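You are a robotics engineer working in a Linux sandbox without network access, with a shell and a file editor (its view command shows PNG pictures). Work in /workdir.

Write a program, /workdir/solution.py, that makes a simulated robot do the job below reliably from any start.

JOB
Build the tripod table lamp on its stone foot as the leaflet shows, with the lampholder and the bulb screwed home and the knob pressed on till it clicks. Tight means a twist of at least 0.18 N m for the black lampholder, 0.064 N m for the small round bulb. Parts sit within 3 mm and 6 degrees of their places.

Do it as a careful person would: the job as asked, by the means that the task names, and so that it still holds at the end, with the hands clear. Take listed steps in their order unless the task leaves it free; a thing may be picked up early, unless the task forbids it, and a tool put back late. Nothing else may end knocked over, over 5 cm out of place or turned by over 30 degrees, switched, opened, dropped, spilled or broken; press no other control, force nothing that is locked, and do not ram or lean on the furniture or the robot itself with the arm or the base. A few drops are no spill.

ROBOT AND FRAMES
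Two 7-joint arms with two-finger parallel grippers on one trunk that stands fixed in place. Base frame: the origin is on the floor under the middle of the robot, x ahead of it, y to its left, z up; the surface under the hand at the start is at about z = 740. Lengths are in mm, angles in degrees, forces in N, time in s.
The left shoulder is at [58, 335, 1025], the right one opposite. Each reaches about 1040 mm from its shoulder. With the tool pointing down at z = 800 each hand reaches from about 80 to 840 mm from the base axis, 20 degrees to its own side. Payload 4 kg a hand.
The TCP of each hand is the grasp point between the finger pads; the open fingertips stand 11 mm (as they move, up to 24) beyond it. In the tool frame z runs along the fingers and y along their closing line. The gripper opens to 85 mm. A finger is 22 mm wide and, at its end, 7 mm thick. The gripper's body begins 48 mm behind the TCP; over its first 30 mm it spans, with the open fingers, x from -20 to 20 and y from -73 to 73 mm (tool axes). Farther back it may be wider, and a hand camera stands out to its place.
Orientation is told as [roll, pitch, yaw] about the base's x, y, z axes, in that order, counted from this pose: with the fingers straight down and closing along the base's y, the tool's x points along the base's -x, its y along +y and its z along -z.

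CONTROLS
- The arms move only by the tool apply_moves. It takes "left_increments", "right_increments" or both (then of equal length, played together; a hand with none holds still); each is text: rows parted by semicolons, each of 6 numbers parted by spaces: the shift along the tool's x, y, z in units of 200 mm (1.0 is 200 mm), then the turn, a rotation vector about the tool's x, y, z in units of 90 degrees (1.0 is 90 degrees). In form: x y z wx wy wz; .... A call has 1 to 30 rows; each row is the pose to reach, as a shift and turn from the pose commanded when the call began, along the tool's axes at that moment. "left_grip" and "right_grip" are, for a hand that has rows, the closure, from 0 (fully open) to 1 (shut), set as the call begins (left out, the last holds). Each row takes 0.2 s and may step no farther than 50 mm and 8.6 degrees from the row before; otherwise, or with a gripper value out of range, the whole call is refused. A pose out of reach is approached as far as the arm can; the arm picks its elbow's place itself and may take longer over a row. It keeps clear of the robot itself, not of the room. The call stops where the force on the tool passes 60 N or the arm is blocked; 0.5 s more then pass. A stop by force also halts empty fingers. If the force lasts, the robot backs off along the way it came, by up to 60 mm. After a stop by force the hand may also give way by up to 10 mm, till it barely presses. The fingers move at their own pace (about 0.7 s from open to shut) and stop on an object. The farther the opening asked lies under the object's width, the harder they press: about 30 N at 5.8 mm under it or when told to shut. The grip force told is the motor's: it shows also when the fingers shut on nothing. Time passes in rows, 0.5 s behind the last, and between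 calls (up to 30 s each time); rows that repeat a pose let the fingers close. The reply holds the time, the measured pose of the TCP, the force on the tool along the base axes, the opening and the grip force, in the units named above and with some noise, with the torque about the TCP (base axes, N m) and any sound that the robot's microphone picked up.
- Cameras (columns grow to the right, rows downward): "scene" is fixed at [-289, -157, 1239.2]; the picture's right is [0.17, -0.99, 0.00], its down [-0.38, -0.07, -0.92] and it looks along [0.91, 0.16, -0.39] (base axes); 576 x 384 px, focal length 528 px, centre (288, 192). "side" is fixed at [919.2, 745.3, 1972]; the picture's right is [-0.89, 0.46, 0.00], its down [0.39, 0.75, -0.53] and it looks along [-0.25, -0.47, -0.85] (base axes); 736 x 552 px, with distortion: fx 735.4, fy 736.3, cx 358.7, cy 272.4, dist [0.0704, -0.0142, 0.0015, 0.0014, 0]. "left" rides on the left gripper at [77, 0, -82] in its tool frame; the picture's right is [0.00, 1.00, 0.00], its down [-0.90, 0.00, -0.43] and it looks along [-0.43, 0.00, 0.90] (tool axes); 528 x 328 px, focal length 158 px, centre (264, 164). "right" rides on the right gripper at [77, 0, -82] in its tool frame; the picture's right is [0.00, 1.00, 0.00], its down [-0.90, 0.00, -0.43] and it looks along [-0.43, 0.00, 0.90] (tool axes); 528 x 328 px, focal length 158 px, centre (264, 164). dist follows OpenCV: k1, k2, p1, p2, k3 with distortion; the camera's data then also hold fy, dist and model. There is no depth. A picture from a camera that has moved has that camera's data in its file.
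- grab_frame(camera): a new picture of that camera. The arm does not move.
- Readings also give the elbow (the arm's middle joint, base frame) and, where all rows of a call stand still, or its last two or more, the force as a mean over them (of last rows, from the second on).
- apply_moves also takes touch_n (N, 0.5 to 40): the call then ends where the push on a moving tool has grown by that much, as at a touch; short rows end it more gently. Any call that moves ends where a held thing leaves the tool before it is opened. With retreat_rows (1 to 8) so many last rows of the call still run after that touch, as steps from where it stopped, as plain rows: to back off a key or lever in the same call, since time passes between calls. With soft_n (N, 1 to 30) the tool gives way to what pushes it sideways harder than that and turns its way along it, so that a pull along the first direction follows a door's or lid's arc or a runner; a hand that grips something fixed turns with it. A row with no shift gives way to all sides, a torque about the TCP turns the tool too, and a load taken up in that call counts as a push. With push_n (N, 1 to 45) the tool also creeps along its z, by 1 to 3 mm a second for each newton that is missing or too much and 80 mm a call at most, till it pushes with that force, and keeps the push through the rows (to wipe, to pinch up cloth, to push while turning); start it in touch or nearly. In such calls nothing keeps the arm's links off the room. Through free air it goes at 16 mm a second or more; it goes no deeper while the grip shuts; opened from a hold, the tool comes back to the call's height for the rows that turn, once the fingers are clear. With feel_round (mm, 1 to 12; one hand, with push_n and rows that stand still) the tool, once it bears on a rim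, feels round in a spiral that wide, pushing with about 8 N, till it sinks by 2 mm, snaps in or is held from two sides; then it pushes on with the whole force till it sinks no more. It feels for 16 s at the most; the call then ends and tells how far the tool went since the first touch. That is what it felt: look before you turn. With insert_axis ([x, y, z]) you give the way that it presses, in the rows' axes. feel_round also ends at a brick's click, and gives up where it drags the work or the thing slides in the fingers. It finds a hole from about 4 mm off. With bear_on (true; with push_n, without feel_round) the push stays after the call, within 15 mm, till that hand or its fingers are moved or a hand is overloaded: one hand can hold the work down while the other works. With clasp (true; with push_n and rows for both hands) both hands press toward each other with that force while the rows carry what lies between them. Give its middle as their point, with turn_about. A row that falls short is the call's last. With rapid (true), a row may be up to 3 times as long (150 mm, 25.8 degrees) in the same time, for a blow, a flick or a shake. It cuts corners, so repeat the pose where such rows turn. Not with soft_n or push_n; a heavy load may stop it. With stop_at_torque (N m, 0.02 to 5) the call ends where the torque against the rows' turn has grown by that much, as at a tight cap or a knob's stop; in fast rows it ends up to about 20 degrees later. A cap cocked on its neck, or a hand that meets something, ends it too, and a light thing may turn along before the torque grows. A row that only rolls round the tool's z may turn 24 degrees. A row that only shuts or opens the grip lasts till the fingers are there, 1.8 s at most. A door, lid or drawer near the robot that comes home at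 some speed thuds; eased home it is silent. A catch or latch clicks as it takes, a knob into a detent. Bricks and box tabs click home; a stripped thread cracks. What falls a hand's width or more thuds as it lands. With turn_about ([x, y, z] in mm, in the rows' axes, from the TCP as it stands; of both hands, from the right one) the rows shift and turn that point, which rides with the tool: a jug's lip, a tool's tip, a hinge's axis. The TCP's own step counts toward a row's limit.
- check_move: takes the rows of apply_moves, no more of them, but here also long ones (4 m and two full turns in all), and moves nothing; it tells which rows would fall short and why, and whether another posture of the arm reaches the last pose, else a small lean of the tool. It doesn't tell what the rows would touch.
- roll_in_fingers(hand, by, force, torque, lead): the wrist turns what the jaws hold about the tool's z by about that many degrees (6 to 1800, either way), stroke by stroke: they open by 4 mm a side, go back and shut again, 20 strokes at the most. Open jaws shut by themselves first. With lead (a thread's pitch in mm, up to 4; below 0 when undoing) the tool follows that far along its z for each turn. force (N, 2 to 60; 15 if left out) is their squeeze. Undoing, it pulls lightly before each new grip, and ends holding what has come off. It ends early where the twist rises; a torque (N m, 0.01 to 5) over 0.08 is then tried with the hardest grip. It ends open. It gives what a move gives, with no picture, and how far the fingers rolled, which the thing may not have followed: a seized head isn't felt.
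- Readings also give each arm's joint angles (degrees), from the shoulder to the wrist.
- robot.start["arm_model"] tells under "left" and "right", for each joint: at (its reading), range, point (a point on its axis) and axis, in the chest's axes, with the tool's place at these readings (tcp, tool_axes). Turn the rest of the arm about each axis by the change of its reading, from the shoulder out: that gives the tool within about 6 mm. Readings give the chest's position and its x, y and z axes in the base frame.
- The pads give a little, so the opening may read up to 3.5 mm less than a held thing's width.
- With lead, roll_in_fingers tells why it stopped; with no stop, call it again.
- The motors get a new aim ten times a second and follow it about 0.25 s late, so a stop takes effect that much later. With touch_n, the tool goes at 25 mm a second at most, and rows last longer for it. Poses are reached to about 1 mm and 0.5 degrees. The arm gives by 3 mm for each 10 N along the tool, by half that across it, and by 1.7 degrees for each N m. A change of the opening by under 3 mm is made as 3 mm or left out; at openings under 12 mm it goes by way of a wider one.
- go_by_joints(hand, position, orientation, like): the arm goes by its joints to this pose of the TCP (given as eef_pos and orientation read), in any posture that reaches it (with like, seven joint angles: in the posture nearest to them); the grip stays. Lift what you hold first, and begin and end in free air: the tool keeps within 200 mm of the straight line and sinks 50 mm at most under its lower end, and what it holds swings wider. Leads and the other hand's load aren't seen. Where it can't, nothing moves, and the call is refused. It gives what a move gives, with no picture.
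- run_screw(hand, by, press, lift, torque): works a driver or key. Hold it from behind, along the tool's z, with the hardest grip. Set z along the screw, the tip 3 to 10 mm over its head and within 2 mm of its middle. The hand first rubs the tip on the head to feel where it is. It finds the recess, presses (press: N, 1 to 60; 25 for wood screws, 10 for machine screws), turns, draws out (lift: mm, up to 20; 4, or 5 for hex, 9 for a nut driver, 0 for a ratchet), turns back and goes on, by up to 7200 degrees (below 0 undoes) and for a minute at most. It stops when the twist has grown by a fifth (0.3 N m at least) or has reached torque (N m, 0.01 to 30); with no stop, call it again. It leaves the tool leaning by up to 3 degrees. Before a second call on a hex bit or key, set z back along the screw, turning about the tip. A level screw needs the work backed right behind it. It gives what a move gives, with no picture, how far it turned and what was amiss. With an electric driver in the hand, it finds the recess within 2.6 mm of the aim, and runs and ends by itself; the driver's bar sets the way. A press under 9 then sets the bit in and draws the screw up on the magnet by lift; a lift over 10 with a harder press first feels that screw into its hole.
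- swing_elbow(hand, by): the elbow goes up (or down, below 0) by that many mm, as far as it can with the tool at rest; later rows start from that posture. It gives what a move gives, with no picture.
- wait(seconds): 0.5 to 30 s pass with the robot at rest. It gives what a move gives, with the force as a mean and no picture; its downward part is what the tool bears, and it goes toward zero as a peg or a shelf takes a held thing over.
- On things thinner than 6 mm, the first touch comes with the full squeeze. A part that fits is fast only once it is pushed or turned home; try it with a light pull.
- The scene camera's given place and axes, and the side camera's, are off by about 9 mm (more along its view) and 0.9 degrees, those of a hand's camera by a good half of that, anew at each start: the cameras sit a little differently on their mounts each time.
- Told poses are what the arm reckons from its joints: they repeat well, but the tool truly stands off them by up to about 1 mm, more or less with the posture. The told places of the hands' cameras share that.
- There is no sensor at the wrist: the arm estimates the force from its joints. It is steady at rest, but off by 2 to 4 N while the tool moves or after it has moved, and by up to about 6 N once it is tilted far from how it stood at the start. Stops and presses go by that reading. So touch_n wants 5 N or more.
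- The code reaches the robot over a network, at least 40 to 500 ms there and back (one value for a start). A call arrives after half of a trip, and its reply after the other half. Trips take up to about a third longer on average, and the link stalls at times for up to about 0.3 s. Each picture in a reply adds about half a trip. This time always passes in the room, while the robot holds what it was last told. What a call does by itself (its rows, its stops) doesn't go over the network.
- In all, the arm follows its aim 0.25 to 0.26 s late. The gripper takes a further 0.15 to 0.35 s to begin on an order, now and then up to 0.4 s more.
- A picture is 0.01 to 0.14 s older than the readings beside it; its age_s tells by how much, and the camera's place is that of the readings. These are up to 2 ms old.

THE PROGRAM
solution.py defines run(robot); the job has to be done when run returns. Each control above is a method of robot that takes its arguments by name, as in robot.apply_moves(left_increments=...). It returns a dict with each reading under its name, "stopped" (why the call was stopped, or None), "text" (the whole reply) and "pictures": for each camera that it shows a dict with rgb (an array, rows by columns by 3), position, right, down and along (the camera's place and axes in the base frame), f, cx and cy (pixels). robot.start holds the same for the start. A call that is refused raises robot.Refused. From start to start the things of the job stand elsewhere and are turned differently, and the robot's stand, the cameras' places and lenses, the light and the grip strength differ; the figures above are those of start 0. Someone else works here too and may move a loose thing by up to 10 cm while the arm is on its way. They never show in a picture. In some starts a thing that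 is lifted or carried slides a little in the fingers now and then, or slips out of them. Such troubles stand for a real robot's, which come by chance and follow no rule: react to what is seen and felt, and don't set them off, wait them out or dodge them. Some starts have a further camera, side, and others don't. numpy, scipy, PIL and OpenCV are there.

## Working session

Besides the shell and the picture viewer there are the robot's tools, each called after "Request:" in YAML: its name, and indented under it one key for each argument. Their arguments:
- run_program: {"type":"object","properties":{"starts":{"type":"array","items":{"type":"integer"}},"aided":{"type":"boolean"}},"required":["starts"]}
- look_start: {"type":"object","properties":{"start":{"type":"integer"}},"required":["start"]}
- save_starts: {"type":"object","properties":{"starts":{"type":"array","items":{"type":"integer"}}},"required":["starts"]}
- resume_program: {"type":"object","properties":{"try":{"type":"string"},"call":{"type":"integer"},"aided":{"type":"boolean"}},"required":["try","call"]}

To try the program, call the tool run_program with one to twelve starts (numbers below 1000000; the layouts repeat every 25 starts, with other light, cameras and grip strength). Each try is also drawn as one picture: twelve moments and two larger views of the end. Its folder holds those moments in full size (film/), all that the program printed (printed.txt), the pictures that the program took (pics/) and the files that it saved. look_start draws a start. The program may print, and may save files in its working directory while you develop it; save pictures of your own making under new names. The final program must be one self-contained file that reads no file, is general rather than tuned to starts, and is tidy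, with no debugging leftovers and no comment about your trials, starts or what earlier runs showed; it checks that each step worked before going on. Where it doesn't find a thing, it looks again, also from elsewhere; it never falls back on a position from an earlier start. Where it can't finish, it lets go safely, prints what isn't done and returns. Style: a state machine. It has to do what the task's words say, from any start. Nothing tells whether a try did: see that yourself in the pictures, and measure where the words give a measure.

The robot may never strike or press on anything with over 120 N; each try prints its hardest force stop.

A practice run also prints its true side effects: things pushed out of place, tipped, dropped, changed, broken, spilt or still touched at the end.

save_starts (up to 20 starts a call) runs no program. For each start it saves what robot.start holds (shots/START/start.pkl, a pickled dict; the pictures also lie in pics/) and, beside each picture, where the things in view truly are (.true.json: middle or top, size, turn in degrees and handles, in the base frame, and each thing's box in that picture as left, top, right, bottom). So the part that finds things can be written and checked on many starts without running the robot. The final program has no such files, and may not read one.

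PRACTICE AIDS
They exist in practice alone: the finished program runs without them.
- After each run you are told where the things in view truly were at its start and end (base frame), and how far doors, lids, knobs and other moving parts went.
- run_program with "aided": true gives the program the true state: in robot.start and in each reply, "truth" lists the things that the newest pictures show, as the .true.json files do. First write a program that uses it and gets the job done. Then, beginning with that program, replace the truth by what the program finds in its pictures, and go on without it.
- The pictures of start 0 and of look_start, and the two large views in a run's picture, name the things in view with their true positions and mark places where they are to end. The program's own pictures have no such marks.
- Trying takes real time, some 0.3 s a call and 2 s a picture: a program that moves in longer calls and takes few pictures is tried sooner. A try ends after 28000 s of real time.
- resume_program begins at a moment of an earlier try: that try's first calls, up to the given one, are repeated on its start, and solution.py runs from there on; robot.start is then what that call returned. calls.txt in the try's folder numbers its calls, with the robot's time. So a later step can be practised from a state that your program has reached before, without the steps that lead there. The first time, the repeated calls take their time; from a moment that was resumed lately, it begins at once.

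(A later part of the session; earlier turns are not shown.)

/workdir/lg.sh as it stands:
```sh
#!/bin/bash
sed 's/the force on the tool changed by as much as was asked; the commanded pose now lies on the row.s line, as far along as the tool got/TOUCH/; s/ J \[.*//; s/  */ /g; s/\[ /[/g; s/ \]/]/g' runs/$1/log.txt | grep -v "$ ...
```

```bash
cd /workdir; ls; wc -l src/*.py; ./lg.sh 034_start163 "confirm\|offset\|cal \|find" 170 | head -120
```

```text
build.py
col.py
dev.py
dry.py
dry2.py
dry3.py
e1.py
e2.py
e3.py
e30.py
e31.py
e32.py
e33.py
e34.py
e4.py
e40.py
e41.py
e50.py
ed.py
f1.py
f2.py
f3.py
fit0.py
g1.py
g2.py
g3.py
g4.py
g5.py
g6.py
g7.py
g8.py
h1.py
h2.py
h3.py
h4.py
h5.py
h6.py
hooks.py
k1.py
k2.py
k3.py
k4.py
l1.py
l2.py
l3.py
lg.sh
lib0.py
m1.py
m2.py
m3.py
m4.py
m5.py
m6.py
m7.py
m8.py
m9.py
mock.py
mont.py
n1.py
n2.py
n3.py
n4.py
n5.py
p1.py
p2.py
pics
q0.py
q1.py
q10.py
q11.py
q2.py
q3.py
q4.py
q5.py
q6.py
q7.py
q8.py
q9.py
runs
shots
show.py
sm.py
solution.py
src
start0
tmp
tr.sh
truth.py
x1.py
x10.py
x11.py
x2.py
x3.py
x4.py
x5.py
x6.py
x7.py
x8.py
x9.py
   122 src/a_base.py
   413 src/b_shapes.py
   414 src/c_vision.py
   175 src/d_arm.py
   158 src/e_scene.py
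   476 src/f_hands.py
   324 src/g_bench.py
   200 src/h_fitting.py
   210 src/i_job.py
  2492 total
[11|1] overview [650.95 -110.08 740.] [0.76]
[58|8] mount right [-8.37 3.3 -3.62 -0.12 0.1 -0.45 -0.21]
[63|9] shaft [2.45 2.91 45.8]
[100|16] mount left [-3.15 -0.26 6.48 -0.05 -0.14 -0.71 -0.27]
[112|18] grasp leg 1 op 9.90 off [0.23 -0.38 0.68] [0.15 -0.03 0.13]
[118|18] DROP leg 1 [773.7 141.1 1036.]
[118|18] TROUBLE the leg 1 has slipped out of the fingers
[135|21] glimpse leg 1 1.93 [862.52 195. 748.92] 67.00
[180|26] examine leg 1 1.98 [863.21 195.81 748.92] lean 67.0 axis [0.78 0.49 0.39]
[180|26] true [863. 196. 749.] tilt 67 yaw -148.00 err [0.21 -0.19 -0.08]
[181|26] ends [150.15 128.03]
[183|26] ===== leg 1 left 105.00 180.00 -45.45
[183|26] retrieve leg 1 to None [490.69 56.42 745.52] lean 67 pick 38.00 put 38.00 width 10 worth -45.45
[200|28] grasp leg 1 op 9.90 off [0.24 -0.04 -0.36] [0.19 0.2 -0.11]
[202|29] track leg 1 [-0.13 -0.45] turn 0.5 under [-0.15 -0.09 -0.44] margin 0.1 
[258|34] examine leg 1 1.93 [522.39 108.91 748.92] lean 67.0 axis [0.46 0.8 0.39]
[258|34] true [522. 108. 749.] tilt 67 yaw -120.00 err [0.39 0.91 -0.08]
[258|34] ends [211.62 162.99]
[259|34] ===== leg 1 left 35.00 180.00 -14.54
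[259|34] retrieve leg 1 to rack [20.45 -42. 7.8] lean 0 pick -32.00 put 35.00 width 10 worth -14.54
[274|36] grasp leg 1 op 9.90 off [-0.07 0.47 0.01] [0.07 0.1 -0.21]
[276|37] track leg 1 [0.1 -0.2] turn 0.1 under [0.12 0.2 -0.05] margin 0.2 
[288|39] track leg 1 [0.57 -2.25] turn -2.7 under [-4.63 -2.78 3.07] margin 3.5 
[295|39] try leg 1 level 7.9 off [0.68 -0.07] F [1.3 0.6 0.3]
[334|44] examine leg 1 1.74 [642.7 172.69 803.7] lean 2.9 axis [0.04 0.03 1.]
[334|44] true [643. 173. 804.] tilt 3 yaw -149.00 err [-0.3 -0.31 -0.3]
[334|44] ends [173.82 118.45]
[334|44] seated leg 1 rack [0.33 0.4 -0.02] 0.01
[334|44] DONE leg 1 3
[356|46] grasp bulb op 38.50 off [0.09 -0.45 -0.17] [-0.4 0.1 -0.14]
[362|46] DROP bulb [461.8 -177.4 997.6]
[362|46] TROUBLE the bulb has slipped out of the fingers
[375|49] glimpse bulb 1.45 [478.43 -178.13 755.7] 74.00
[408|54] examine bulb 1.18 [464.14 -191.63 785.78] lean 83.2 axis [-0.11 0.99 0.12]
[408|54] true [463. -178. 773.] tilt 0 yaw -142.00 err [1.14 -13.63 12.78]
[420|57] glimpse bulb 1.55 [440.89 -165.81 755.7] 74.00
[451|62] examine bulb 1.13 [466.31 -190.66 783.37] lean 73.7 axis [-0.28 0.92 0.28]
[451|62] true [463. -178. 773.] tilt 0 yaw -142.00 err [3.31 -12.66 10.37]
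[468|65] glimpse bulb 1.51 [472.58 -197.78 755.7] 74.00
[496|70] examine bulb 1.24 [454.8 -184.71 777.66] lean 46.8 axis [0.54 0.49 0.68]
[496|70] true [463. -178. 773.] tilt 0 yaw -142.00 err [-8.2 -6.71 4.66]
[508|73] glimpse bulb 1.62 [465.58 -176.89 755.7] 74.00
[544|78] examine bulb 1.25 [462.46 -189.79 779.36] lean 58.1 axis [-0.01 0.85 0.53]
[544|78] true [463. -178. 773.] tilt 0 yaw -142.00 err [-0.54 -11.79 6.36]
[555|81] glimpse bulb 1.43 [479.13 -176.74 755.7] 74.00
[587|86] examine bulb 1.19 [455.56 -186.31 778.6] lean 51.8 axis [0.5 0.61 0.62]
[587|86] true [463. -178. 773.] tilt 0 yaw -142.00 err [-7.44 -8.31 5.6]
[587|86] TROUBLE the bulb is nowhere to be seen
[610|91] examine bulb 1.65 [456.48 -181.9 772.84] lean 32.2 axis [0.43 0.31 0.85]
[610|91] true [463. -178. 773.] tilt 0 yaw -142.00 err [-6.52 -3.9 -0.16]
[610|91] ends [86.48 -20.87]
[612|91] ===== bulb left 15.00 0.00 -15.69
[612|91] retrieve bulb to board [60. 32. 6.] lean 0 pick 46.83 put 15.00 width 39 worth -15.69
[633|93] grasp bulb op 39.30 off [0.45 -1.38 0.29] [-3.56 -0.07 -3.88]
[635|94] track bulb [-0.45 0.55] turn 0.6 under [-0.44 -0.42 -0.34] margin 0.1 
[645|96] track bulb [0.07 -0.18] turn 1.3 under [-1.1 -0.85 0.29] margin 0.2 
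[653|96] try bulb level 9.7 off [-0.92 -0.4] F [-0.1 -0.8 -0.7]
[685|101] examine bulb 2.20 [397.27 -121.49 763.94] lean 5.9 axis [0.09 -0.04 0.99]
[685|101] true [409. -114. 773.] tilt 73 yaw 162.00 err [-11.73 -7.49 -9.06]
[686|101] ends [89.13 -41.32]
[689|101] ===== bulb right 5.00 180.00 -7.57
[689|101] retrieve bulb to board [60. 32. 6.] lean 0 pick -0.63 put 5.00 width 39 worth -7.57
[702|102] neighbour shade 0.21 55
[702|102] TROUBLE the shade is not where it was
[706|102] ===== bulb right 5.00 180.00 -7.57
[706|102] retrieve bulb to board [60. 32. 6.] lean 0 pick -0.63 put 5.00 width 39 worth -7.57
[719|104] grasp bulb op 37.70 off [-0.09 0.4 -0.12] [1.76 0.17 -0.14]
[721|105] track bulb [-0.73 0.27] turn 0.7 under [0.03 -0. -0.32] margin 0.1 
[734|107] track bulb [-0.57 0.] turn 0.9 under [0.27 0.21 -0.03] margin 0.8 
[742|107] try bulb level -0.7 off [-1.09 -0.05] F [-1.1 0.2 -0.4]
[743|107] TROUBLE the bulb does not go in
[745|107] retrieve bulb to board [60. 32. 6.] lean 0 pick None put 4.83 width 39 worth -8.26
[757|109] track bulb [-6. 0.63] turn 1.8 under [-3.2 -2.42 -1.06] margin 1.3 
[765|109] try bulb level -0.6 off [-0.34 -0.33] F [-1. 0.1 0.5]
[767|109] TROUBLE the bulb does not go in
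[769|109] retrieve bulb to board [60. 32. 6.] lean 0 pick None put 4.83 width 39 worth -8.96
[782|111] track bulb [-0.28 -3.62] turn -2.0 under [-2.12 -1.64 3.59] margin 1.4 
[789|111] try bulb level -0.1 off [0.66 0.37] F [-2. -1.4 0.1]
[790|111] TROUBLE the bulb does not go in
[792|111] retrieve bulb to board [60. 32. 6.] lean 0 pick None put 4.83 width 39 worth -9.65
[803|113] track bulb [-0.78 0.1] turn 1.2 under [0.37 0.28 -0.13] margin 0.8 
[811|113] try bulb level -0.7 off [-0.34 1.] F [0.3 -1.2 0.3]
[812|113] TROUBLE the bulb does not go in
[814|113] retrieve bulb to board [60. 32. 6.] lean 0 pick None put 4.83 width 39 worth -10.35
[825|115] track bulb [-1. 0.1] turn 2.1 under [0.97 0.74 -0.11] margin 1.7 
[833|115] try bulb level -1.3 off [0.28 -0.46] F [0.9 -0.4 -0.4]
[835|115] TROUBLE the bulb does not go in
[837|115] retrieve bulb to board [60. 32. 6.] lean 0 pick None put 4.83 width 39 worth -11.04
[850|117] track bulb [-1.2 -2.9] turn -0.9 under [-1.86 -1.43 2.79] margin 2.0 
[858|117] try bulb level -0.2 off [0.3 -0.46] F [-0.7 -0.6 0.5]
[859|117] TROUBLE the bulb does not go in
[862|117] retrieve bulb to board [60. 32. 6.] lean 0 pick None put 4.83 width 39 worth -11.73
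[874|119] track bulb [-0.83 0.] turn 1.9 under [0.95 0.73 -0.01] margin 1.9 
[882|119] try bulb level -0.0 off [-0.13 0.39] F [-0.6 -0.1 0.]
[883|119] TROUBLE the bulb does not go in
[886|119] retrieve bulb to board [60. 32. 6.] lean 0 pick None put 4.83 width 39 worth -12.43
[898|121] track bulb [1.05 -0.65] turn -3.8 under [-2.4 -1.83 0.81] margin 2.0 
[904|121] try bulb level -1.1 off [-0.1 0.08] F [-0.5 -0.2 0.5]
[906|121] TROUBLE the bulb does not go in
[908|121] retrieve bulb to board [60. 32. 6.] lean 0 pick None put 4.83 width 39 worth -13.12
[919|123] track bulb [-1.25 -2.83] turn -0.9 under [-1.88 -1.43 2.71] margin 2.5 
[927|123] try bulb level -0.8 off [0.37 0.29] F [-0.4 -1.1 0.2]
[928|123] TROUBLE the bulb does not go in
[938|123] END ['bulb', 'leg 2', 'leg 3']
```

```bash
cd /workdir; cat src/a_base.py src/b_shapes.py
```

```text
"""Builds the tripod table lamp with two arms and their hand cameras.

Lengths are in mm, angles in degrees, forces in N; places are in the base frame.
A tool pose is (position, azimuth, tilt) with a level closing line: the azimuth is
that of the camera's side of the hand, and a tilt above 0 leans the fingers that way.
"""
import collections
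import copy
import itertools
import re

import cv2
import numpy as np
from scipy.spatial import ConvexHull, cKDTree
from scipy.spatial.transform import Rotation

UP = np.array([0.0, 0.0, 1.0])
EYE = np.eye(3)
TABLE_Z = 740.0


class Trouble(Exception):
    """A step could not be done as planned."""


class Hopeless(Trouble):
    """A step could not be done, and trying it often will not help."""


class Misfit(Trouble):
    """What is held does not sit in the fingers as it was thought to."""


def wrap(angle):
    return (angle + 180.0) % 360.0 - 180.0


def heading(angle):
    a = np.radians(angle)
    return np.array([np.cos(a), np.sin(a), 0.0])


def bearing(vector):
    return float(np.degrees(np.arctan2(vector[1], vector[0])))


def norm(vector):
    return float(np.linalg.norm(vector))


def unit(vector):
    return vector / (np.linalg.norm(vector, axis=-1, keepdims=True) + 1e-12)


def turn(rotvec):
    return cv2.Rodrigues(np.radians(np.asarray(rotvec, float)))[0]


def turn_of(matrix):
    return Rotation.from_matrix(matrix).as_rotvec(degrees=True)


def tool_axes(azimuth, tilt):
    c, s = np.cos(np.radians(tilt)), np.sin(np.radians(tilt))
    x, z = heading(azimuth) * c + UP * s, heading(azimuth) * s - UP * c
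    return np.column_stack([x, np.cross(z, x), z])


class Frame:
    """A rigid placement: origin p and axes R."""

    def __init__(self, p=(0, 0, 0), R=EYE):
        self.p, self.R = np.array(p, float), np.array(R, float)

    def out(self, points):
        return np.asarray(points, float) @ self.R.T + self.p

    def into(self, points):
        return (np.asarray(points, float) - self.p) @ self.R

    def __mul__(self, other):
        return Frame(self.out(other.p), self.R @ other.R)

    def inverse(self):
        return Frame(-self.p @ self.R, self.R.T)

    def shifted(self, shift):
        return Frame(self.p + shift, self.R)

    @property
    def yaw(self):
        return bearing(self.R[:, 0])

    @property
    def lean(self):
        return float(np.degrees(np.arccos(np.clip(self.R[2, 2], -1, 1))))


def standing(x, y, z, yaw=0.0):
    return Frame((x, y, z), turn((0, 0, yaw)))


def spun(frame, angle):
    return frame * standing(0, 0, 0, angle)


class Pose(Frame):
    """A tool pose with a level closing line."""

    def __init__(self, p, azimuth, tilt):
        super().__init__(p, tool_axes(azimuth, tilt))
        self.azimuth, self.tilt = float(azimuth), float(tilt)

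    def shifted(self, shift):
        return Pose(self.p + shift, self.azimuth, self.tilt)

    def at_height(self, z):
        return Pose((self.p[0], self.p[1], z), self.azimuth, self.tilt)

    def toward(self, other, share):
        return Pose(self.p + (other.p - self.p) * share, self.azimuth + (other.azimuth - self.azimuth) * share,
                    self.tilt + (other.tilt - self.tilt) * share)


# ---------------------------------------------------------------- shapes

ANY = np.zeros(3)
BRIGHT = unit(np.array([1.0, 1.0, 1.0]))
DARK = -BRIGHT
YELLOW = unit(np.array([0.6, 0.2, -0.8]))


def circle(radius, z, count, centre=(0.0, 0.0)):
    a = (np.arange(count) + 0.5) * 2 * np.pi / count
    return np.column_stack([centre[0] + radius * np.cos(a), centre[1] + radius * np.sin(a), np.full(count, float(z))])


def grid(xs, ys, zs):
    return np.array(list(itertools.product(xs, ys, zs)), float)


def between(a, b, count, margin=0.12):
    a, b = np.asarray(a, float), np.asarray(b, float)
    return a + (b - a) * np.linspace(margin, 1 - margin, count)[:, None]


class Solid:
    """A convex body, for hiding and clearance tests."""

    def __init__(self, corners):
        hull = ConvexHull(corners)
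        self.corners = hull.points[hull.vertices]
        self.triangles = hull.points[hull.simplices]
        self.planes = np.unique(np.round(hull.equations, 4), axis=0)
        self.middle = self.corners.mean(axis=0)
        self.extent = np.linalg.norm(self.corners - self.middle, axis=1).max()

    def moved(self, frame):
        solid = copy.copy(self)
        solid.corners, solid.triangles, solid.middle = frame.out(self.corners), frame.out(self.triangles), frame.out(self.middle)
        normals = self.planes[:, :3] @ frame.R.T
        solid.planes = np.column_stack([normals, self.planes[:, 3] - normals @ frame.p])
        return solid

    def distance(self, points):
        return (points @ self.planes[:, :3].T + self.planes[:, 3]).max(axis=-1)

    def hides(self, points, eye, margin):
        start = points @ self.planes[:, :3].T + self.planes[:, 3] - margin
        rate = (eye - points) @ self.planes[:, :3].T
        cross = -start / np.where(np.abs(rate) < 1e-9, 1e-9, rate)
        return np.where(rate < 0, cross, 0).max(axis=1).clip(0) < np.where(rate >= 0, cross, 1).min(axis=1).clip(None, 1)

    def skin(self, spacing):
        points = []
        for a, b, c in self.triangles:
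            n = int(np.ceil(max(norm(b - a), norm(c - a), norm(c - b)) / spacing))
            i, j = np.mgrid[:n + 1, :n + 1].reshape(2, -1) / n
            points.append((a + i[:, None] * (b - a) + j[:, None] * (c - a))[i + j < 1.001])
        points = np.vstack([self.corners] + points)
        return points[np.unique(np.round(points / (spacing * 0.7)), axis=0, return_index=True)[1]]


def drum(radius, low, high, centre=(0.0, 0.0)):
    return Solid(np.vstack([circle(radius, low, 16, centre), circle(radius, high, 16, centre)]))


def slab(outline, half_width):
    """An (x, z) outline drawn out to both sides in y."""
    return Solid([(x, y, z) for x, z in outline for y in (-half_width, half_width)])


class Shape:
    """What a thing looks like: its edges, patches of colour and solids, about the middle of its underside.

    An edge is a function of the eye's place that gives points, their tangents, the way out of the
    thing, and the step in colour from outside to inside where that is known.
    """

    def __init__(self, radius, height):
        self.radius, self.height = radius, height
        self.edges, self.patches, self.solids = [], [], []
        self.cloud = np.zeros((0, 3))

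    @property
    def middle(self):
        return (self.cloud.min(axis=0) + self.cloud.max(axis=0)) / 2

    @property
    def flip(self):
        """The turn that swaps its ends."""
        return Frame(self.middle * (2, 0, 2), turn((0, 180, 0)))

    def laid(self, axes):
        """Its frame, so turned, about the point of the table under its middle."""
        frame = Frame(-axes @ self.middle, axes)
        return frame.shifted(-UP * frame.out(self.cloud)[:, 2].min())

    def solid(self, solid, spacing=5.0):
        self.solids.append(solid)
        self.cloud = np.vstack([self.cloud, solid.skin(spacing)])
        return self

    def patch(self, colour, points, weight=1.0):
        """Points that have this colour, or with a weight below 0 that have not."""
        self.patches.append((colour, np.asarray(points, float), weight))
        return self

    def rim(self, radius, z, step=ANY, faces=1, hole=False, centre=(0.0, 0.0), weight=1.0):
        points = circle(radius, z, int(np.clip(radius * 1.6, 12, 56)), centre)
        radial = unit(points - (*centre, z))

        def edge(eye):
            facing, toward = (eye[2] - z) * faces > 0, np.sum(unit(eye - points) * radial, axis=1)
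            seen = np.full(len(points), facing) if hole else (toward < 0.04) | (toward > 0.25) if facing else toward > 0.04
            return points[seen], np.cross(UP, radial[seen]), radial[seen], step
        self.edges.append((edge, weight))
        return self

    def bore(self, radius, low, high):
        """The lower end of a bore, as far as it shows through the upper."""
        points = circle(radius, low, 40)
        radial = unit(points - UP * low)

        def edge(eye):
            through = points + (eye - points) * (high - low) / max(eye[2] - low, 1)
            seen = (np.hypot(through[:, 0], through[:, 1]) < radius - 1) & (eye[2] > high)
            return points[seen], np.cross(UP, radial[seen]), radial[seen], ANY
        self.edges.append((edge, 1.0))
        return self

    def wall(self, radius, low, high, step=ANY, centre=(0.0, 0.0), weight=1.0):
        heights = between([0, 0, low], [0, 0, high], int(np.clip((high - low) / 4, 3, 14)))

        def edge(eye):
            to_eye = eye[:2] - centre
            steep = norm(to_eye) < max(1.5 * radius, 0.15 * abs(eye[2] - high))
            half = np.degrees(np.arccos(min(1.0, radius / (norm(to_eye) + 1e-9))))
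            out = np.repeat([heading(bearing(to_eye) + s * half) for s in (-1, 1)], len(heights), axis=0)
            points = np.tile(heights, (2, 1)) + out * radius + (*centre, 0)
            seen = np.full(len(out), not steep)
            return points[seen], np.tile(UP, (seen.sum(), 1)), out[seen], step
        self.edges.append((edge, weight))
        return self

    def ball(self, radius, z, step=ANY, squash=1.0, within=(-1e3, 1e3), weight=1.0):
        scale = np.array([1, 1, squash])

        def edge(eye):
            to_eye = (eye - UP * z) / scale
            along, share = unit(to_eye), min(0.9, radius / norm(to_eye))
            a = unit(np.cross(along, (0.6, 0.8, 0.001)))
            out = circle(1, 0, 32) @ np.array([a, np.cross(along, a), along])
            points = (out * np.sqrt(1 - share ** 2) + along * share) * radius * scale + UP * z
            seen = (points[:, 2] > within[0]) & (points[:, 2] < within[1])
            return points[seen], unit(np.cross(along, out) * scale)[seen], out[seen], step
        self.edges.append((edge, weight))
        return self

    def line(self, a, b, faces, step=ANY, count=None, outline=False, weight=1.0):
        """A straight edge between two faces, given by their normals; with outline, only as part of the outline."""
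        a, b, faces = np.array(a, float), np.array(b, float), np.array(faces, float)
        points = between(a, b, count or int(np.clip(norm(b - a) / 5, 2, 12)), max(0.1, min(0.3, 3 / norm(b - a))))

        def edge(eye):
            facing = unit(eye - points.mean(axis=0)) @ faces.T
            seen = facing.max() > 0.05 and not (outline and facing.min() > 0.0)
            n = len(points) * bool(seen)
            return points[:n], np.tile(unit(b - a), (n, 1)), np.tile(unit(faces.sum(axis=0)), (n, 1)), step
        self.edges.append((edge, weight))
        return self

    def oblong(self, frame, half_x, half_y, step=ANY, count=None, weight=1.0):
        corners = frame.out([(half_x, half_y, 0), (-half_x, half_y, 0), (-half_x, -half_y, 0), (half_x, -half_y, 0)])
        for a, b in zip(corners, np.roll(corners, -1, axis=0)):
            out = unit((a + b) / 2 - frame.p)
            self.line(a, b, [out + 0.01 * UP, 0.02 * out + 0.1 * UP], step, count, weight=weight)
        return self

    def include(self, other, frame, colours=1.0):
        """Takes in another shape that stands at this frame."""
        def moved(edge):
            def moved_edge(eye):
                points, tangents, outward, step = edge(frame.into(eye))
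                return frame.out(points), tangents @ frame.R.T, outward @ frame.R.T, step
            return moved_edge
        self.edges = self.edges + [(moved(edge), weight) for edge, weight in other.edges]
        self.patches += [(colour, frame.out(points), weight * colours) for colour, points, weight in other.patches if colours]
        self.solids += [solid.moved(frame) for solid in other.solids]
        return self

    def outline(self, eye):
        found = [(*edge(eye), weight) for edge, weight in self.edges]
        found = [(p, t, o, np.tile(s, (len(p), 1)), np.full(len(p), w)) for p, t, o, s, w in found]
        return [np.concatenate(column) for column in zip(*found)]


FOOT_TOP, ROD_TOP, ROD_RADIUS = 22.0, 170.0, 4.0
SOCKET_OUT, SOCKET_DEPTH, SOCKET_ANGLES = 51.0, 14.0, (60.0, 180.0, 300.0)
SHAFT_OUT, SHAFT_TOP = 46.0, 34.0
BOARD_TOP, RACK_TOP = 18.0, 22.0
LEG_HALF = 5.0
LEG_OUTLINE = np.array([(6, 0), (6, 18), (-35, 99), (-35, 114), (-47, 114), (-47, 98), (-6, 17), (-6, 0)], float)
LEG_CORNERS = np.insert(LEG_OUTLINE, 1, 0, axis=1)
LEG_SIDES = np.roll(LEG_CORNERS, -1, axis=0) - LEG_CORNERS
LEG_NORMALS = unit(np.cross((0, 1, 0), LEG_SIDES))
LEG_ROLL = Frame((0, 0, 17.5), turn(180 * unit(np.array([-41.0, 0, 81])))) * Frame((0, 0, -17.5))
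RING_RADIUS = 31.0
RACK_SLOTS = {"leg %d" % (i + 1): Frame((20.8, y, 7.8), turn((0, -2.87, 0))) for i, y in enumerate((-42, 0, 42))}
BOARD_SLOTS = {"bulb": Frame((60, 32, 6)), "holder": Frame((0, 32, BOARD_TOP)), "cover": Frame((-60, 32, BOARD_TOP)),
               "knob": Frame((60, -32, BOARD_TOP)), "sleeve": Frame((0, -32, BOARD_TOP)), "bead": Frame((-60, -32, BOARD_TOP))}
TRAYS = {"rack": RACK_SLOTS, "board": BOARD_SLOTS}


def foot_shape():
    s = Shape(70, ROD_TOP).rim(69.5, FOOT_TOP - 2, weight=0.25).rim(69.8, 1.8, faces=-1, weight=0.25).wall(3.66, 30, 150, YELLOW)
    s.wall(3.9, 157, 168)
    for angle in SOCKET_ANGLES:
        s.oblong(standing(*heading(angle)[:2] * SOCKET_OUT, FOOT_TOP, angle), 6.1, 5.1, DARK, 3, 2.0)
    s.patch("stone", np.vstack([circle(63, FOOT_TOP, 16), circle(32, FOOT_TOP, 8)]))
    s.patch("stone", circle(82, 8, 16), -1)
    return s.solid(drum(70, 0, FOOT_TOP), 8).solid(drum(ROD_RADIUS, FOOT_TOP, ROD_TOP), 4)


def leg_shape():
    s = Shape(6, 114)
    for k in range(1, 6):
        a, side, normal = LEG_CORNERS[k], LEG_SIDES[k], LEG_NORMALS[k]
        for y in (np.array([0, -1.0, 0]), np.array([0, 1.0, 0])):
            s.line(a + y * LEG_HALF, a + side + y * LEG_HALF, [normal, y], count=3 if k == 3 else None, outline=k != 3)
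        if k in (3, 4):
            s.line(a - (0, LEG_HALF, 0), a + (0, LEG_HALF, 0), LEG_NORMALS[[k - 1, k]], count=4, weight=0.5)
    s.patch("oak", between((0, 0, 18), (-41, 0, 98), 8))
    s.patch("oak", np.vstack([between((0, y, 18), (-41, y, 98), 4) for y in (-21, 21)]), -0.5)
    for piece in ((0, 1, 6, 7), (1, 2, 5, 6), (2, 3, 4, 5)):
        s.solid(slab(LEG_OUTLINE[list(piece)], LEG_HALF), 4)
    return s


def tray_shape(half_x, half_y, top):
    s = Shape(np.hypot(half_x, half_y), top).oblong(standing(0, 0, top), half_x, half_y)
    for weight, out in ((1, -8), (-1, 12)):
        x, y = half_x + out, half_y + out
        s.patch("wood", np.vstack([grid(np.linspace(-x, x, 5), (-y, y), [top]), grid((-x, x), (-y / 2, 0, y / 2), [top])]), weight)
    return s.solid(Solid(grid((-half_x, half_x), (-half_y, half_y), (0, top))), 8)


def round_shape(radius, height, colour, step=ANY):
    s = Shape(radius, height).rim(radius, height, step).rim(radius, 0.5, faces=-1).wall(radius, 0, height)
    s.patch(colour, circle(radius + 7, height / 2, 12), -0.7)
    return s.solid(drum(radius, 0, height), 4 if radius < 25 else 6)


def shade_shape():
    s = Shape(75, 95).rim(74.6, 94.2, weight=0.4).rim(RING_RADIUS, 93, BRIGHT, hole=True).rim(19.8, 93, DARK, hole=True)
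    s.patch("white", circle(25.5, 93, 12), 0.5).patch("navy", circle(71, 85, 20)).patch("navy", circle(105, 45, 20), -0.5)
    s.patch("white", circle(48, 93, 12), -0.3)
    for angle in SOCKET_ANGLES:
        for side in (-1, 1):
            ends = standing(0, 0, 0, angle).out([(x, 1.5 * side, 91.5) for x in (33, 73)])
            s.line(*ends, [heading(angle + 90 * side) + UP, heading(angle + 90 * side) - 0.5 * UP], BRIGHT, weight=0.5)
    for angle in range(0, 360, 20):
        s.solid(Solid([heading(angle + a) * r + UP * z for a in (0, 20) for r in (73, 75.5) for z in (0, 95)]), 8)
    return s.solid(drum(RING_RADIUS, 82, 93), 8)


def leaflet_shape():
    """The leaflet stands on its lower edge, along y, and leans back toward -x."""
    def face(along, up):
        return np.array([(-u * 0.5, a, u * 0.866) for a in along for u in up])
    s = Shape(230, 265)
    s.patch("white", np.vstack([face(np.linspace(-200, 200, 11), [9]), face((-200, 200), (50, 100, 150, 200, 250))]))
    s.patch("white", np.vstack([grid([14], np.linspace(-200, 200, 11), [0]), face((-226, 226), (15, 50, 100))]), -1)
    s.line((0, -210, 0), (0, 210, 0), [(1, 0, 0.5), (1, 0, -0.5)], BRIGHT)
    for y in (-1, 1):
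        s.line((0, 210 * y, 0), (-152, 210 * y, 264), [(0.87, 0, 0.5), (-0.87, y, -0.5)], BRIGHT)
    return s.solid(slab([(0, 0), (-153, 265), (-193, 0)], 210), 12)


def make_shapes():
    shapes = {"foot": foot_shape(), "leg": leg_shape(), "shade": shade_shape(), "leaflet": leaflet_shape(),
              "board": tray_shape(90, 62.5, BOARD_TOP), "rack": tray_shape(42.5, 62.5, RACK_TOP)}
    shapes["collar"] = round_shape(20.2, 15.8, "brass").rim(4.6, 15.2, DARK, hole=True, weight=3).patch("brass", circle(13, 16, 12))
    shapes["collar"].patch("brass", circle(0.5, 16, 2), -0.2)
    shapes["cup"] = round_shape(30.9, 12.1, "brass").rim(4.8, 1.8, -YELLOW, hole=True, weight=4).patch("brass", circle(26, 11, 16))
    shapes["cup"].patch("brass", circle(13, 3, 6), 0.3)
    shapes["tube"] = Shape(28, 92).rim(28, 91.7, BRIGHT).rim(25, 91.7, DARK, hole=True).wall(28, 5, 92).rim(28, 0, faces=-1)
    shapes["tube"].bore(25, 0, 92)
    shapes["tube"].patch("white", circle(26.3, 92, 20)).patch("white", circle(16, 92, 8), -0.4)
    shapes["tube"].patch("opal", circle(12, 50, 8), 0.5).patch("opal", circle(70, 45, 12), -0.5).solid(drum(28, 0, 92), 6)
    shapes["knob"] = round_shape(10.9, 14.2, "black", DARK).patch("black", circle(5, 16, 6))
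    shapes["holder"] = round_shape(12.7, 34, "black").patch("black", np.vstack([circle(10, 34, 8), circle(4, 15, 4)]))
    shapes["sleeve"] = round_shape(7.2, 15.7, "brass").rim(4.5, 16, DARK, hole=True).patch("brass", circle(6, 15, 8))
    shapes["cover"] = round_shape(16.5, 32, "cream", BRIGHT).rim(13.7, 32, DARK, hole=True).patch("cream", circle(15, 32, 12))
    shapes["bead"] = Shape(13, 16).ball(12.9, 8.4, ANY, 0.75, (0, 16)).rim(4.5, 16, DARK, hole=True)
    shapes["bead"].patch("walnut", circle(9, 14, 10)).patch("walnut", circle(19, 8, 12), -0.7).solid(drum(13, 0, 16), 4)
    shapes["bulb"] = Shape(20, 67).ball(20, 47, BRIGHT, 1.0, (36, 70)).patch("white", circle(11, 50, 10))
    shapes["bulb"].patch("white", circle(31, 47, 12), -0.7).solid(drum(7, 0, 28), 4)
    shapes["bulb"].solid(Solid(np.vstack([circle(r, z, 14) for r, z in ((8, 22), (18, 38), (20, 47), (17, 58), (7, 66))])), 4)
    shapes["shaft"] = Shape(3, 12).rim(3, SHAFT_TOP, centre=(SHAFT_OUT, 0)).wall(3, FOOT_TOP, SHAFT_TOP, centre=(SHAFT_OUT, 0))
    return shapes


def whole_shapes():
    """The shapes with those edges too that show only while a part is off its place."""
    more = {name: Shape(0, 0).bore(*bore) for name, bore in
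            (("cover", (13.7, 0, 32)), ("bead", (4.5, 0, 16)), ("sleeve", (4.5, 0, 16)), ("shade", (73.5, 0, 95)))}
    more["bulb"], more["leg"] = Shape(0, 0).rim(6.6, 1.5, faces=-1).wall(6.8, 1, 16), Shape(0, 0)
    for name, radius in (("bead", 4.5), ("sleeve", 4.5), ("cover", 13.7), ("tube", 25), ("knob", 3.6), ("holder", 4.5), ("cup", 4.8)):
        more.setdefault(name, Shape(0, 0)).rim(radius, 0, DARK, faces=-1, hole=True)
    more["collar"] = Shape(0, 0).rim(18, 0, faces=-1, hole=True).rim(4.6, 13, -YELLOW, faces=-1, hole=True)
    more["holder"].rim(7.3, 34, DARK, hole=True)
    for k in (0, 1, 5, 7):
        corner, across = LEG_CORNERS[k], (0, LEG_HALF, 0)
        more["leg"].line(corner - across, corner + across, LEG_NORMALS[[k - 1, k]], ANY if k == 5 else YELLOW, 5, outline=True)
    for k, y in itertools.product((0, 6, 7), np.array([(0, -1.0, 0), (0, 1.0, 0)])):
        corner = LEG_CORNERS[k] + y * LEG_HALF
        more["leg"].line(corner, corner + LEG_SIDES[k], [LEG_NORMALS[k], y], count=4, outline=True)
    return {name: copy.copy(shape).include(more.get(name, Shape(0, 0)), Frame()) for name, shape in SHAPES.items()}


def end_shapes():
    """The edges by which the two ends of a part differ."""
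    ends = {"bulb": WHOLE["bulb"], "shade": WHOLE["shade"], "leg": Shape(0, 0)}
    for name, openings in (("knob", [(3.6, 0, -1)]), ("holder", [(4.5, 0, -1), (7.3, 34, 1)]),
                           ("collar", [(18, 0, -1), (4.6, 13, -1), (4.6, 15.2, 1)]), ("cup", [(4.8, 0, -1), (4.8, 1.8, 1), (29, 12.1, 1)])):
        ends[name] = Shape(0, 0)
        for radius, z, faces in openings:
            ends[name].rim(radius, z, DARK if name in ("knob", "holder") else ANY, faces, hole=True)
    for k, y in itertools.product(range(8), np.array([(0, -1.0, 0), (0, 1.0, 0)])):
        corner = LEG_CORNERS[k] + y * LEG_HALF
        ends["leg"].line(corner, corner + LEG_SIDES[k], [LEG_NORMALS[k], y], count=16 if k in (1, 5) else 6, outline=True)
        ends["leg"].line(corner, LEG_CORNERS[k], LEG_NORMALS[[k - 1, k]], count=3 * (k in (0, 3, 4, 7)) or 1, outline=True)
    return ends


def resting(kind, colour, rotvec):
    """How a part looks that rests in this turn, about the point of the table under its middle; and its own frame in that."""
    whole = WHOLE[kind]
    frame = whole.laid(turn(rotvec))
    cloud = frame.out(whole.cloud)
    shape = Shape(whole.radius, cloud[:, 2].max()).include(whole, frame, 0)
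    if kind == "leg":
        core = frame.out(np.vstack([between((0, 0, 18), (-41, 0, 98), 8, 0), grid([0], [0], (3, 10)), grid([-41], [0], (105, 111))]))
    elif any(rotvec) or kind == "bulb":
        core = shape.solids[-1].middle + (shape.solids[-1].corners - shape.solids[-1].middle) / 2
    else:
        core = next(points for _, points, weight in whole.patches if weight > 0)
    around = grid(np.arange(-90, 91, 3), np.arange(-90, 91, 3), [shape.height / 2])
    around = around[np.abs(cKDTree(cloud[:, :2]).query(around[:, :2])[0] - 9) < 1.5]
    around, outline = around[::len(around) // 17], shape.outline(UP * 900)[0]
    shape.patch(colour, core).patch("edge", outline[::len(outline) // 24 + 1])
    return shape.patch(colour, around, -0.6).patch("edge", around, -0.3), frame


SHAPES = make_shapes()
WHOLE = whole_shapes()
ENDS = end_shapes()
LYING, UPSIDE_DOWN = (0, 90, 0), (180, 0, 0)
# Each part upright, and then in the ways that it can lie on a level top.
RESTS = {kind: [resting(kind, colour, rotvec) for rotvec in ((0, 0, 0), *turns)] for kind, colour, *turns in (
    ("knob", "black", LYING, UPSIDE_DOWN), ("collar", "brass", LYING, UPSIDE_DOWN), ("bead", "walnut", LYING),
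    ("sleeve", "brass", LYING), ("cup", "brass", LYING, UPSIDE_DOWN), ("holder", "black", LYING, UPSIDE_DOWN),
    ("cover", "cream", LYING), ("tube", "opal", LYING), ("shade", "white"), ("bulb", "opal", (0, 74, 0)),
    ("leg", "tan", (90, 0, 0), (-90, 0, 0), (0, -67, 0)))}
EITHER_WAY_UP = ("bead", "sleeve", "cover", "tube")


# ---------------------------------------------------------------- the hand

PAD_HALF, PAD_LENGTH, PAD_THICK = 11.0, 37.5, 7.0
CAMERA_MOUNT = Frame((77, 0, -81.5), np.array([[0, 1, 0], [-0.9026, 0, -0.4305], [-0.4305, 0, 0.9026]]).T)
HAND_BODY = [Solid(grid((-20, 20), (-40, 40), (-80, -50))), drum(42, -140, -78), drum(52, -360, -140),
             Solid(grid((48, 108), (-25, 25), (-122, -70))), Solid(grid((-60, 95), (-48, 48), (-200, -120)))]
BODY_CORNERS = np.vstack([solid.corners for solid in HAND_BODY])
HANDS = {}


def finger_tip(opening):
    """How far the fingertips stand beyond the TCP."""
    return 10.8 + 0.94 * (np.sqrt(57.1 ** 2 - (opening / 2 - 4.9) ** 2) - 43.0)


def finger_solids(opening):
    key = int(round(opening))
    if key not in HANDS:
        y, tip, shut = key / 2, finger_tip(key), 1 - key / 85
        pieces = [(PAD_HALF, [(y, tip), (y + PAD_THICK, tip), (y + PAD_THICK, tip - 40), (y, tip - 40)]),
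                  (8.5, [(y + 6, tip - 4), (y + 13, tip - 9), (y + 16, tip - 40), (y + 6, tip - 40)]),
                  (14.0, [(y + 1.5, tip - 38), (y + 15, tip - 36), (y + 32, tip - 46), (y + 32, tip - 58), (y + 1.5, tip - 52)]),
                  (19.5, [(y + 1.5, tip - 52), (y + 30, tip - 52), (70 - 7 * shut, -88 + 26 * shut), (40, -95), (7, -78)])]
        HANDS[key] = [Solid([(x, side * a, b) for a, b in outline for x in (-half, half)])
                      for half, outline in pieces for side in (-1, 1)]
    return HANDS[key]


def pads_shape(opening):
    """The edges of the finger pads that stand out against the table."""
    s, tip = Shape(0, 0), finger_tip(opening)
    for side in (-1, 1):
        inner = side * opening / 2
        s.line((PAD_HALF, inner, tip), (-PAD_HALF, inner, tip), [(0, -side, 0), (0, 0, 1)], DARK, 6)
        s.line((-PAD_HALF, inner, tip), (-PAD_HALF, inner, tip - PAD_LENGTH), [(0, -side, 0), (-1, 0, 0)], DARK, 8)
    return s


def hand_solids(opening):
    return finger_solids(opening) + HAND_BODY


def hand_skin(opening):
    key = ("skin", int(round(opening / 5)) * 5)
    if key not in HANDS:
        HANDS[key] = np.vstack([s.skin(8) for s in finger_solids(key[1])] + [s.skin(18) for s in HAND_BODY])
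    return HANDS[key]
```

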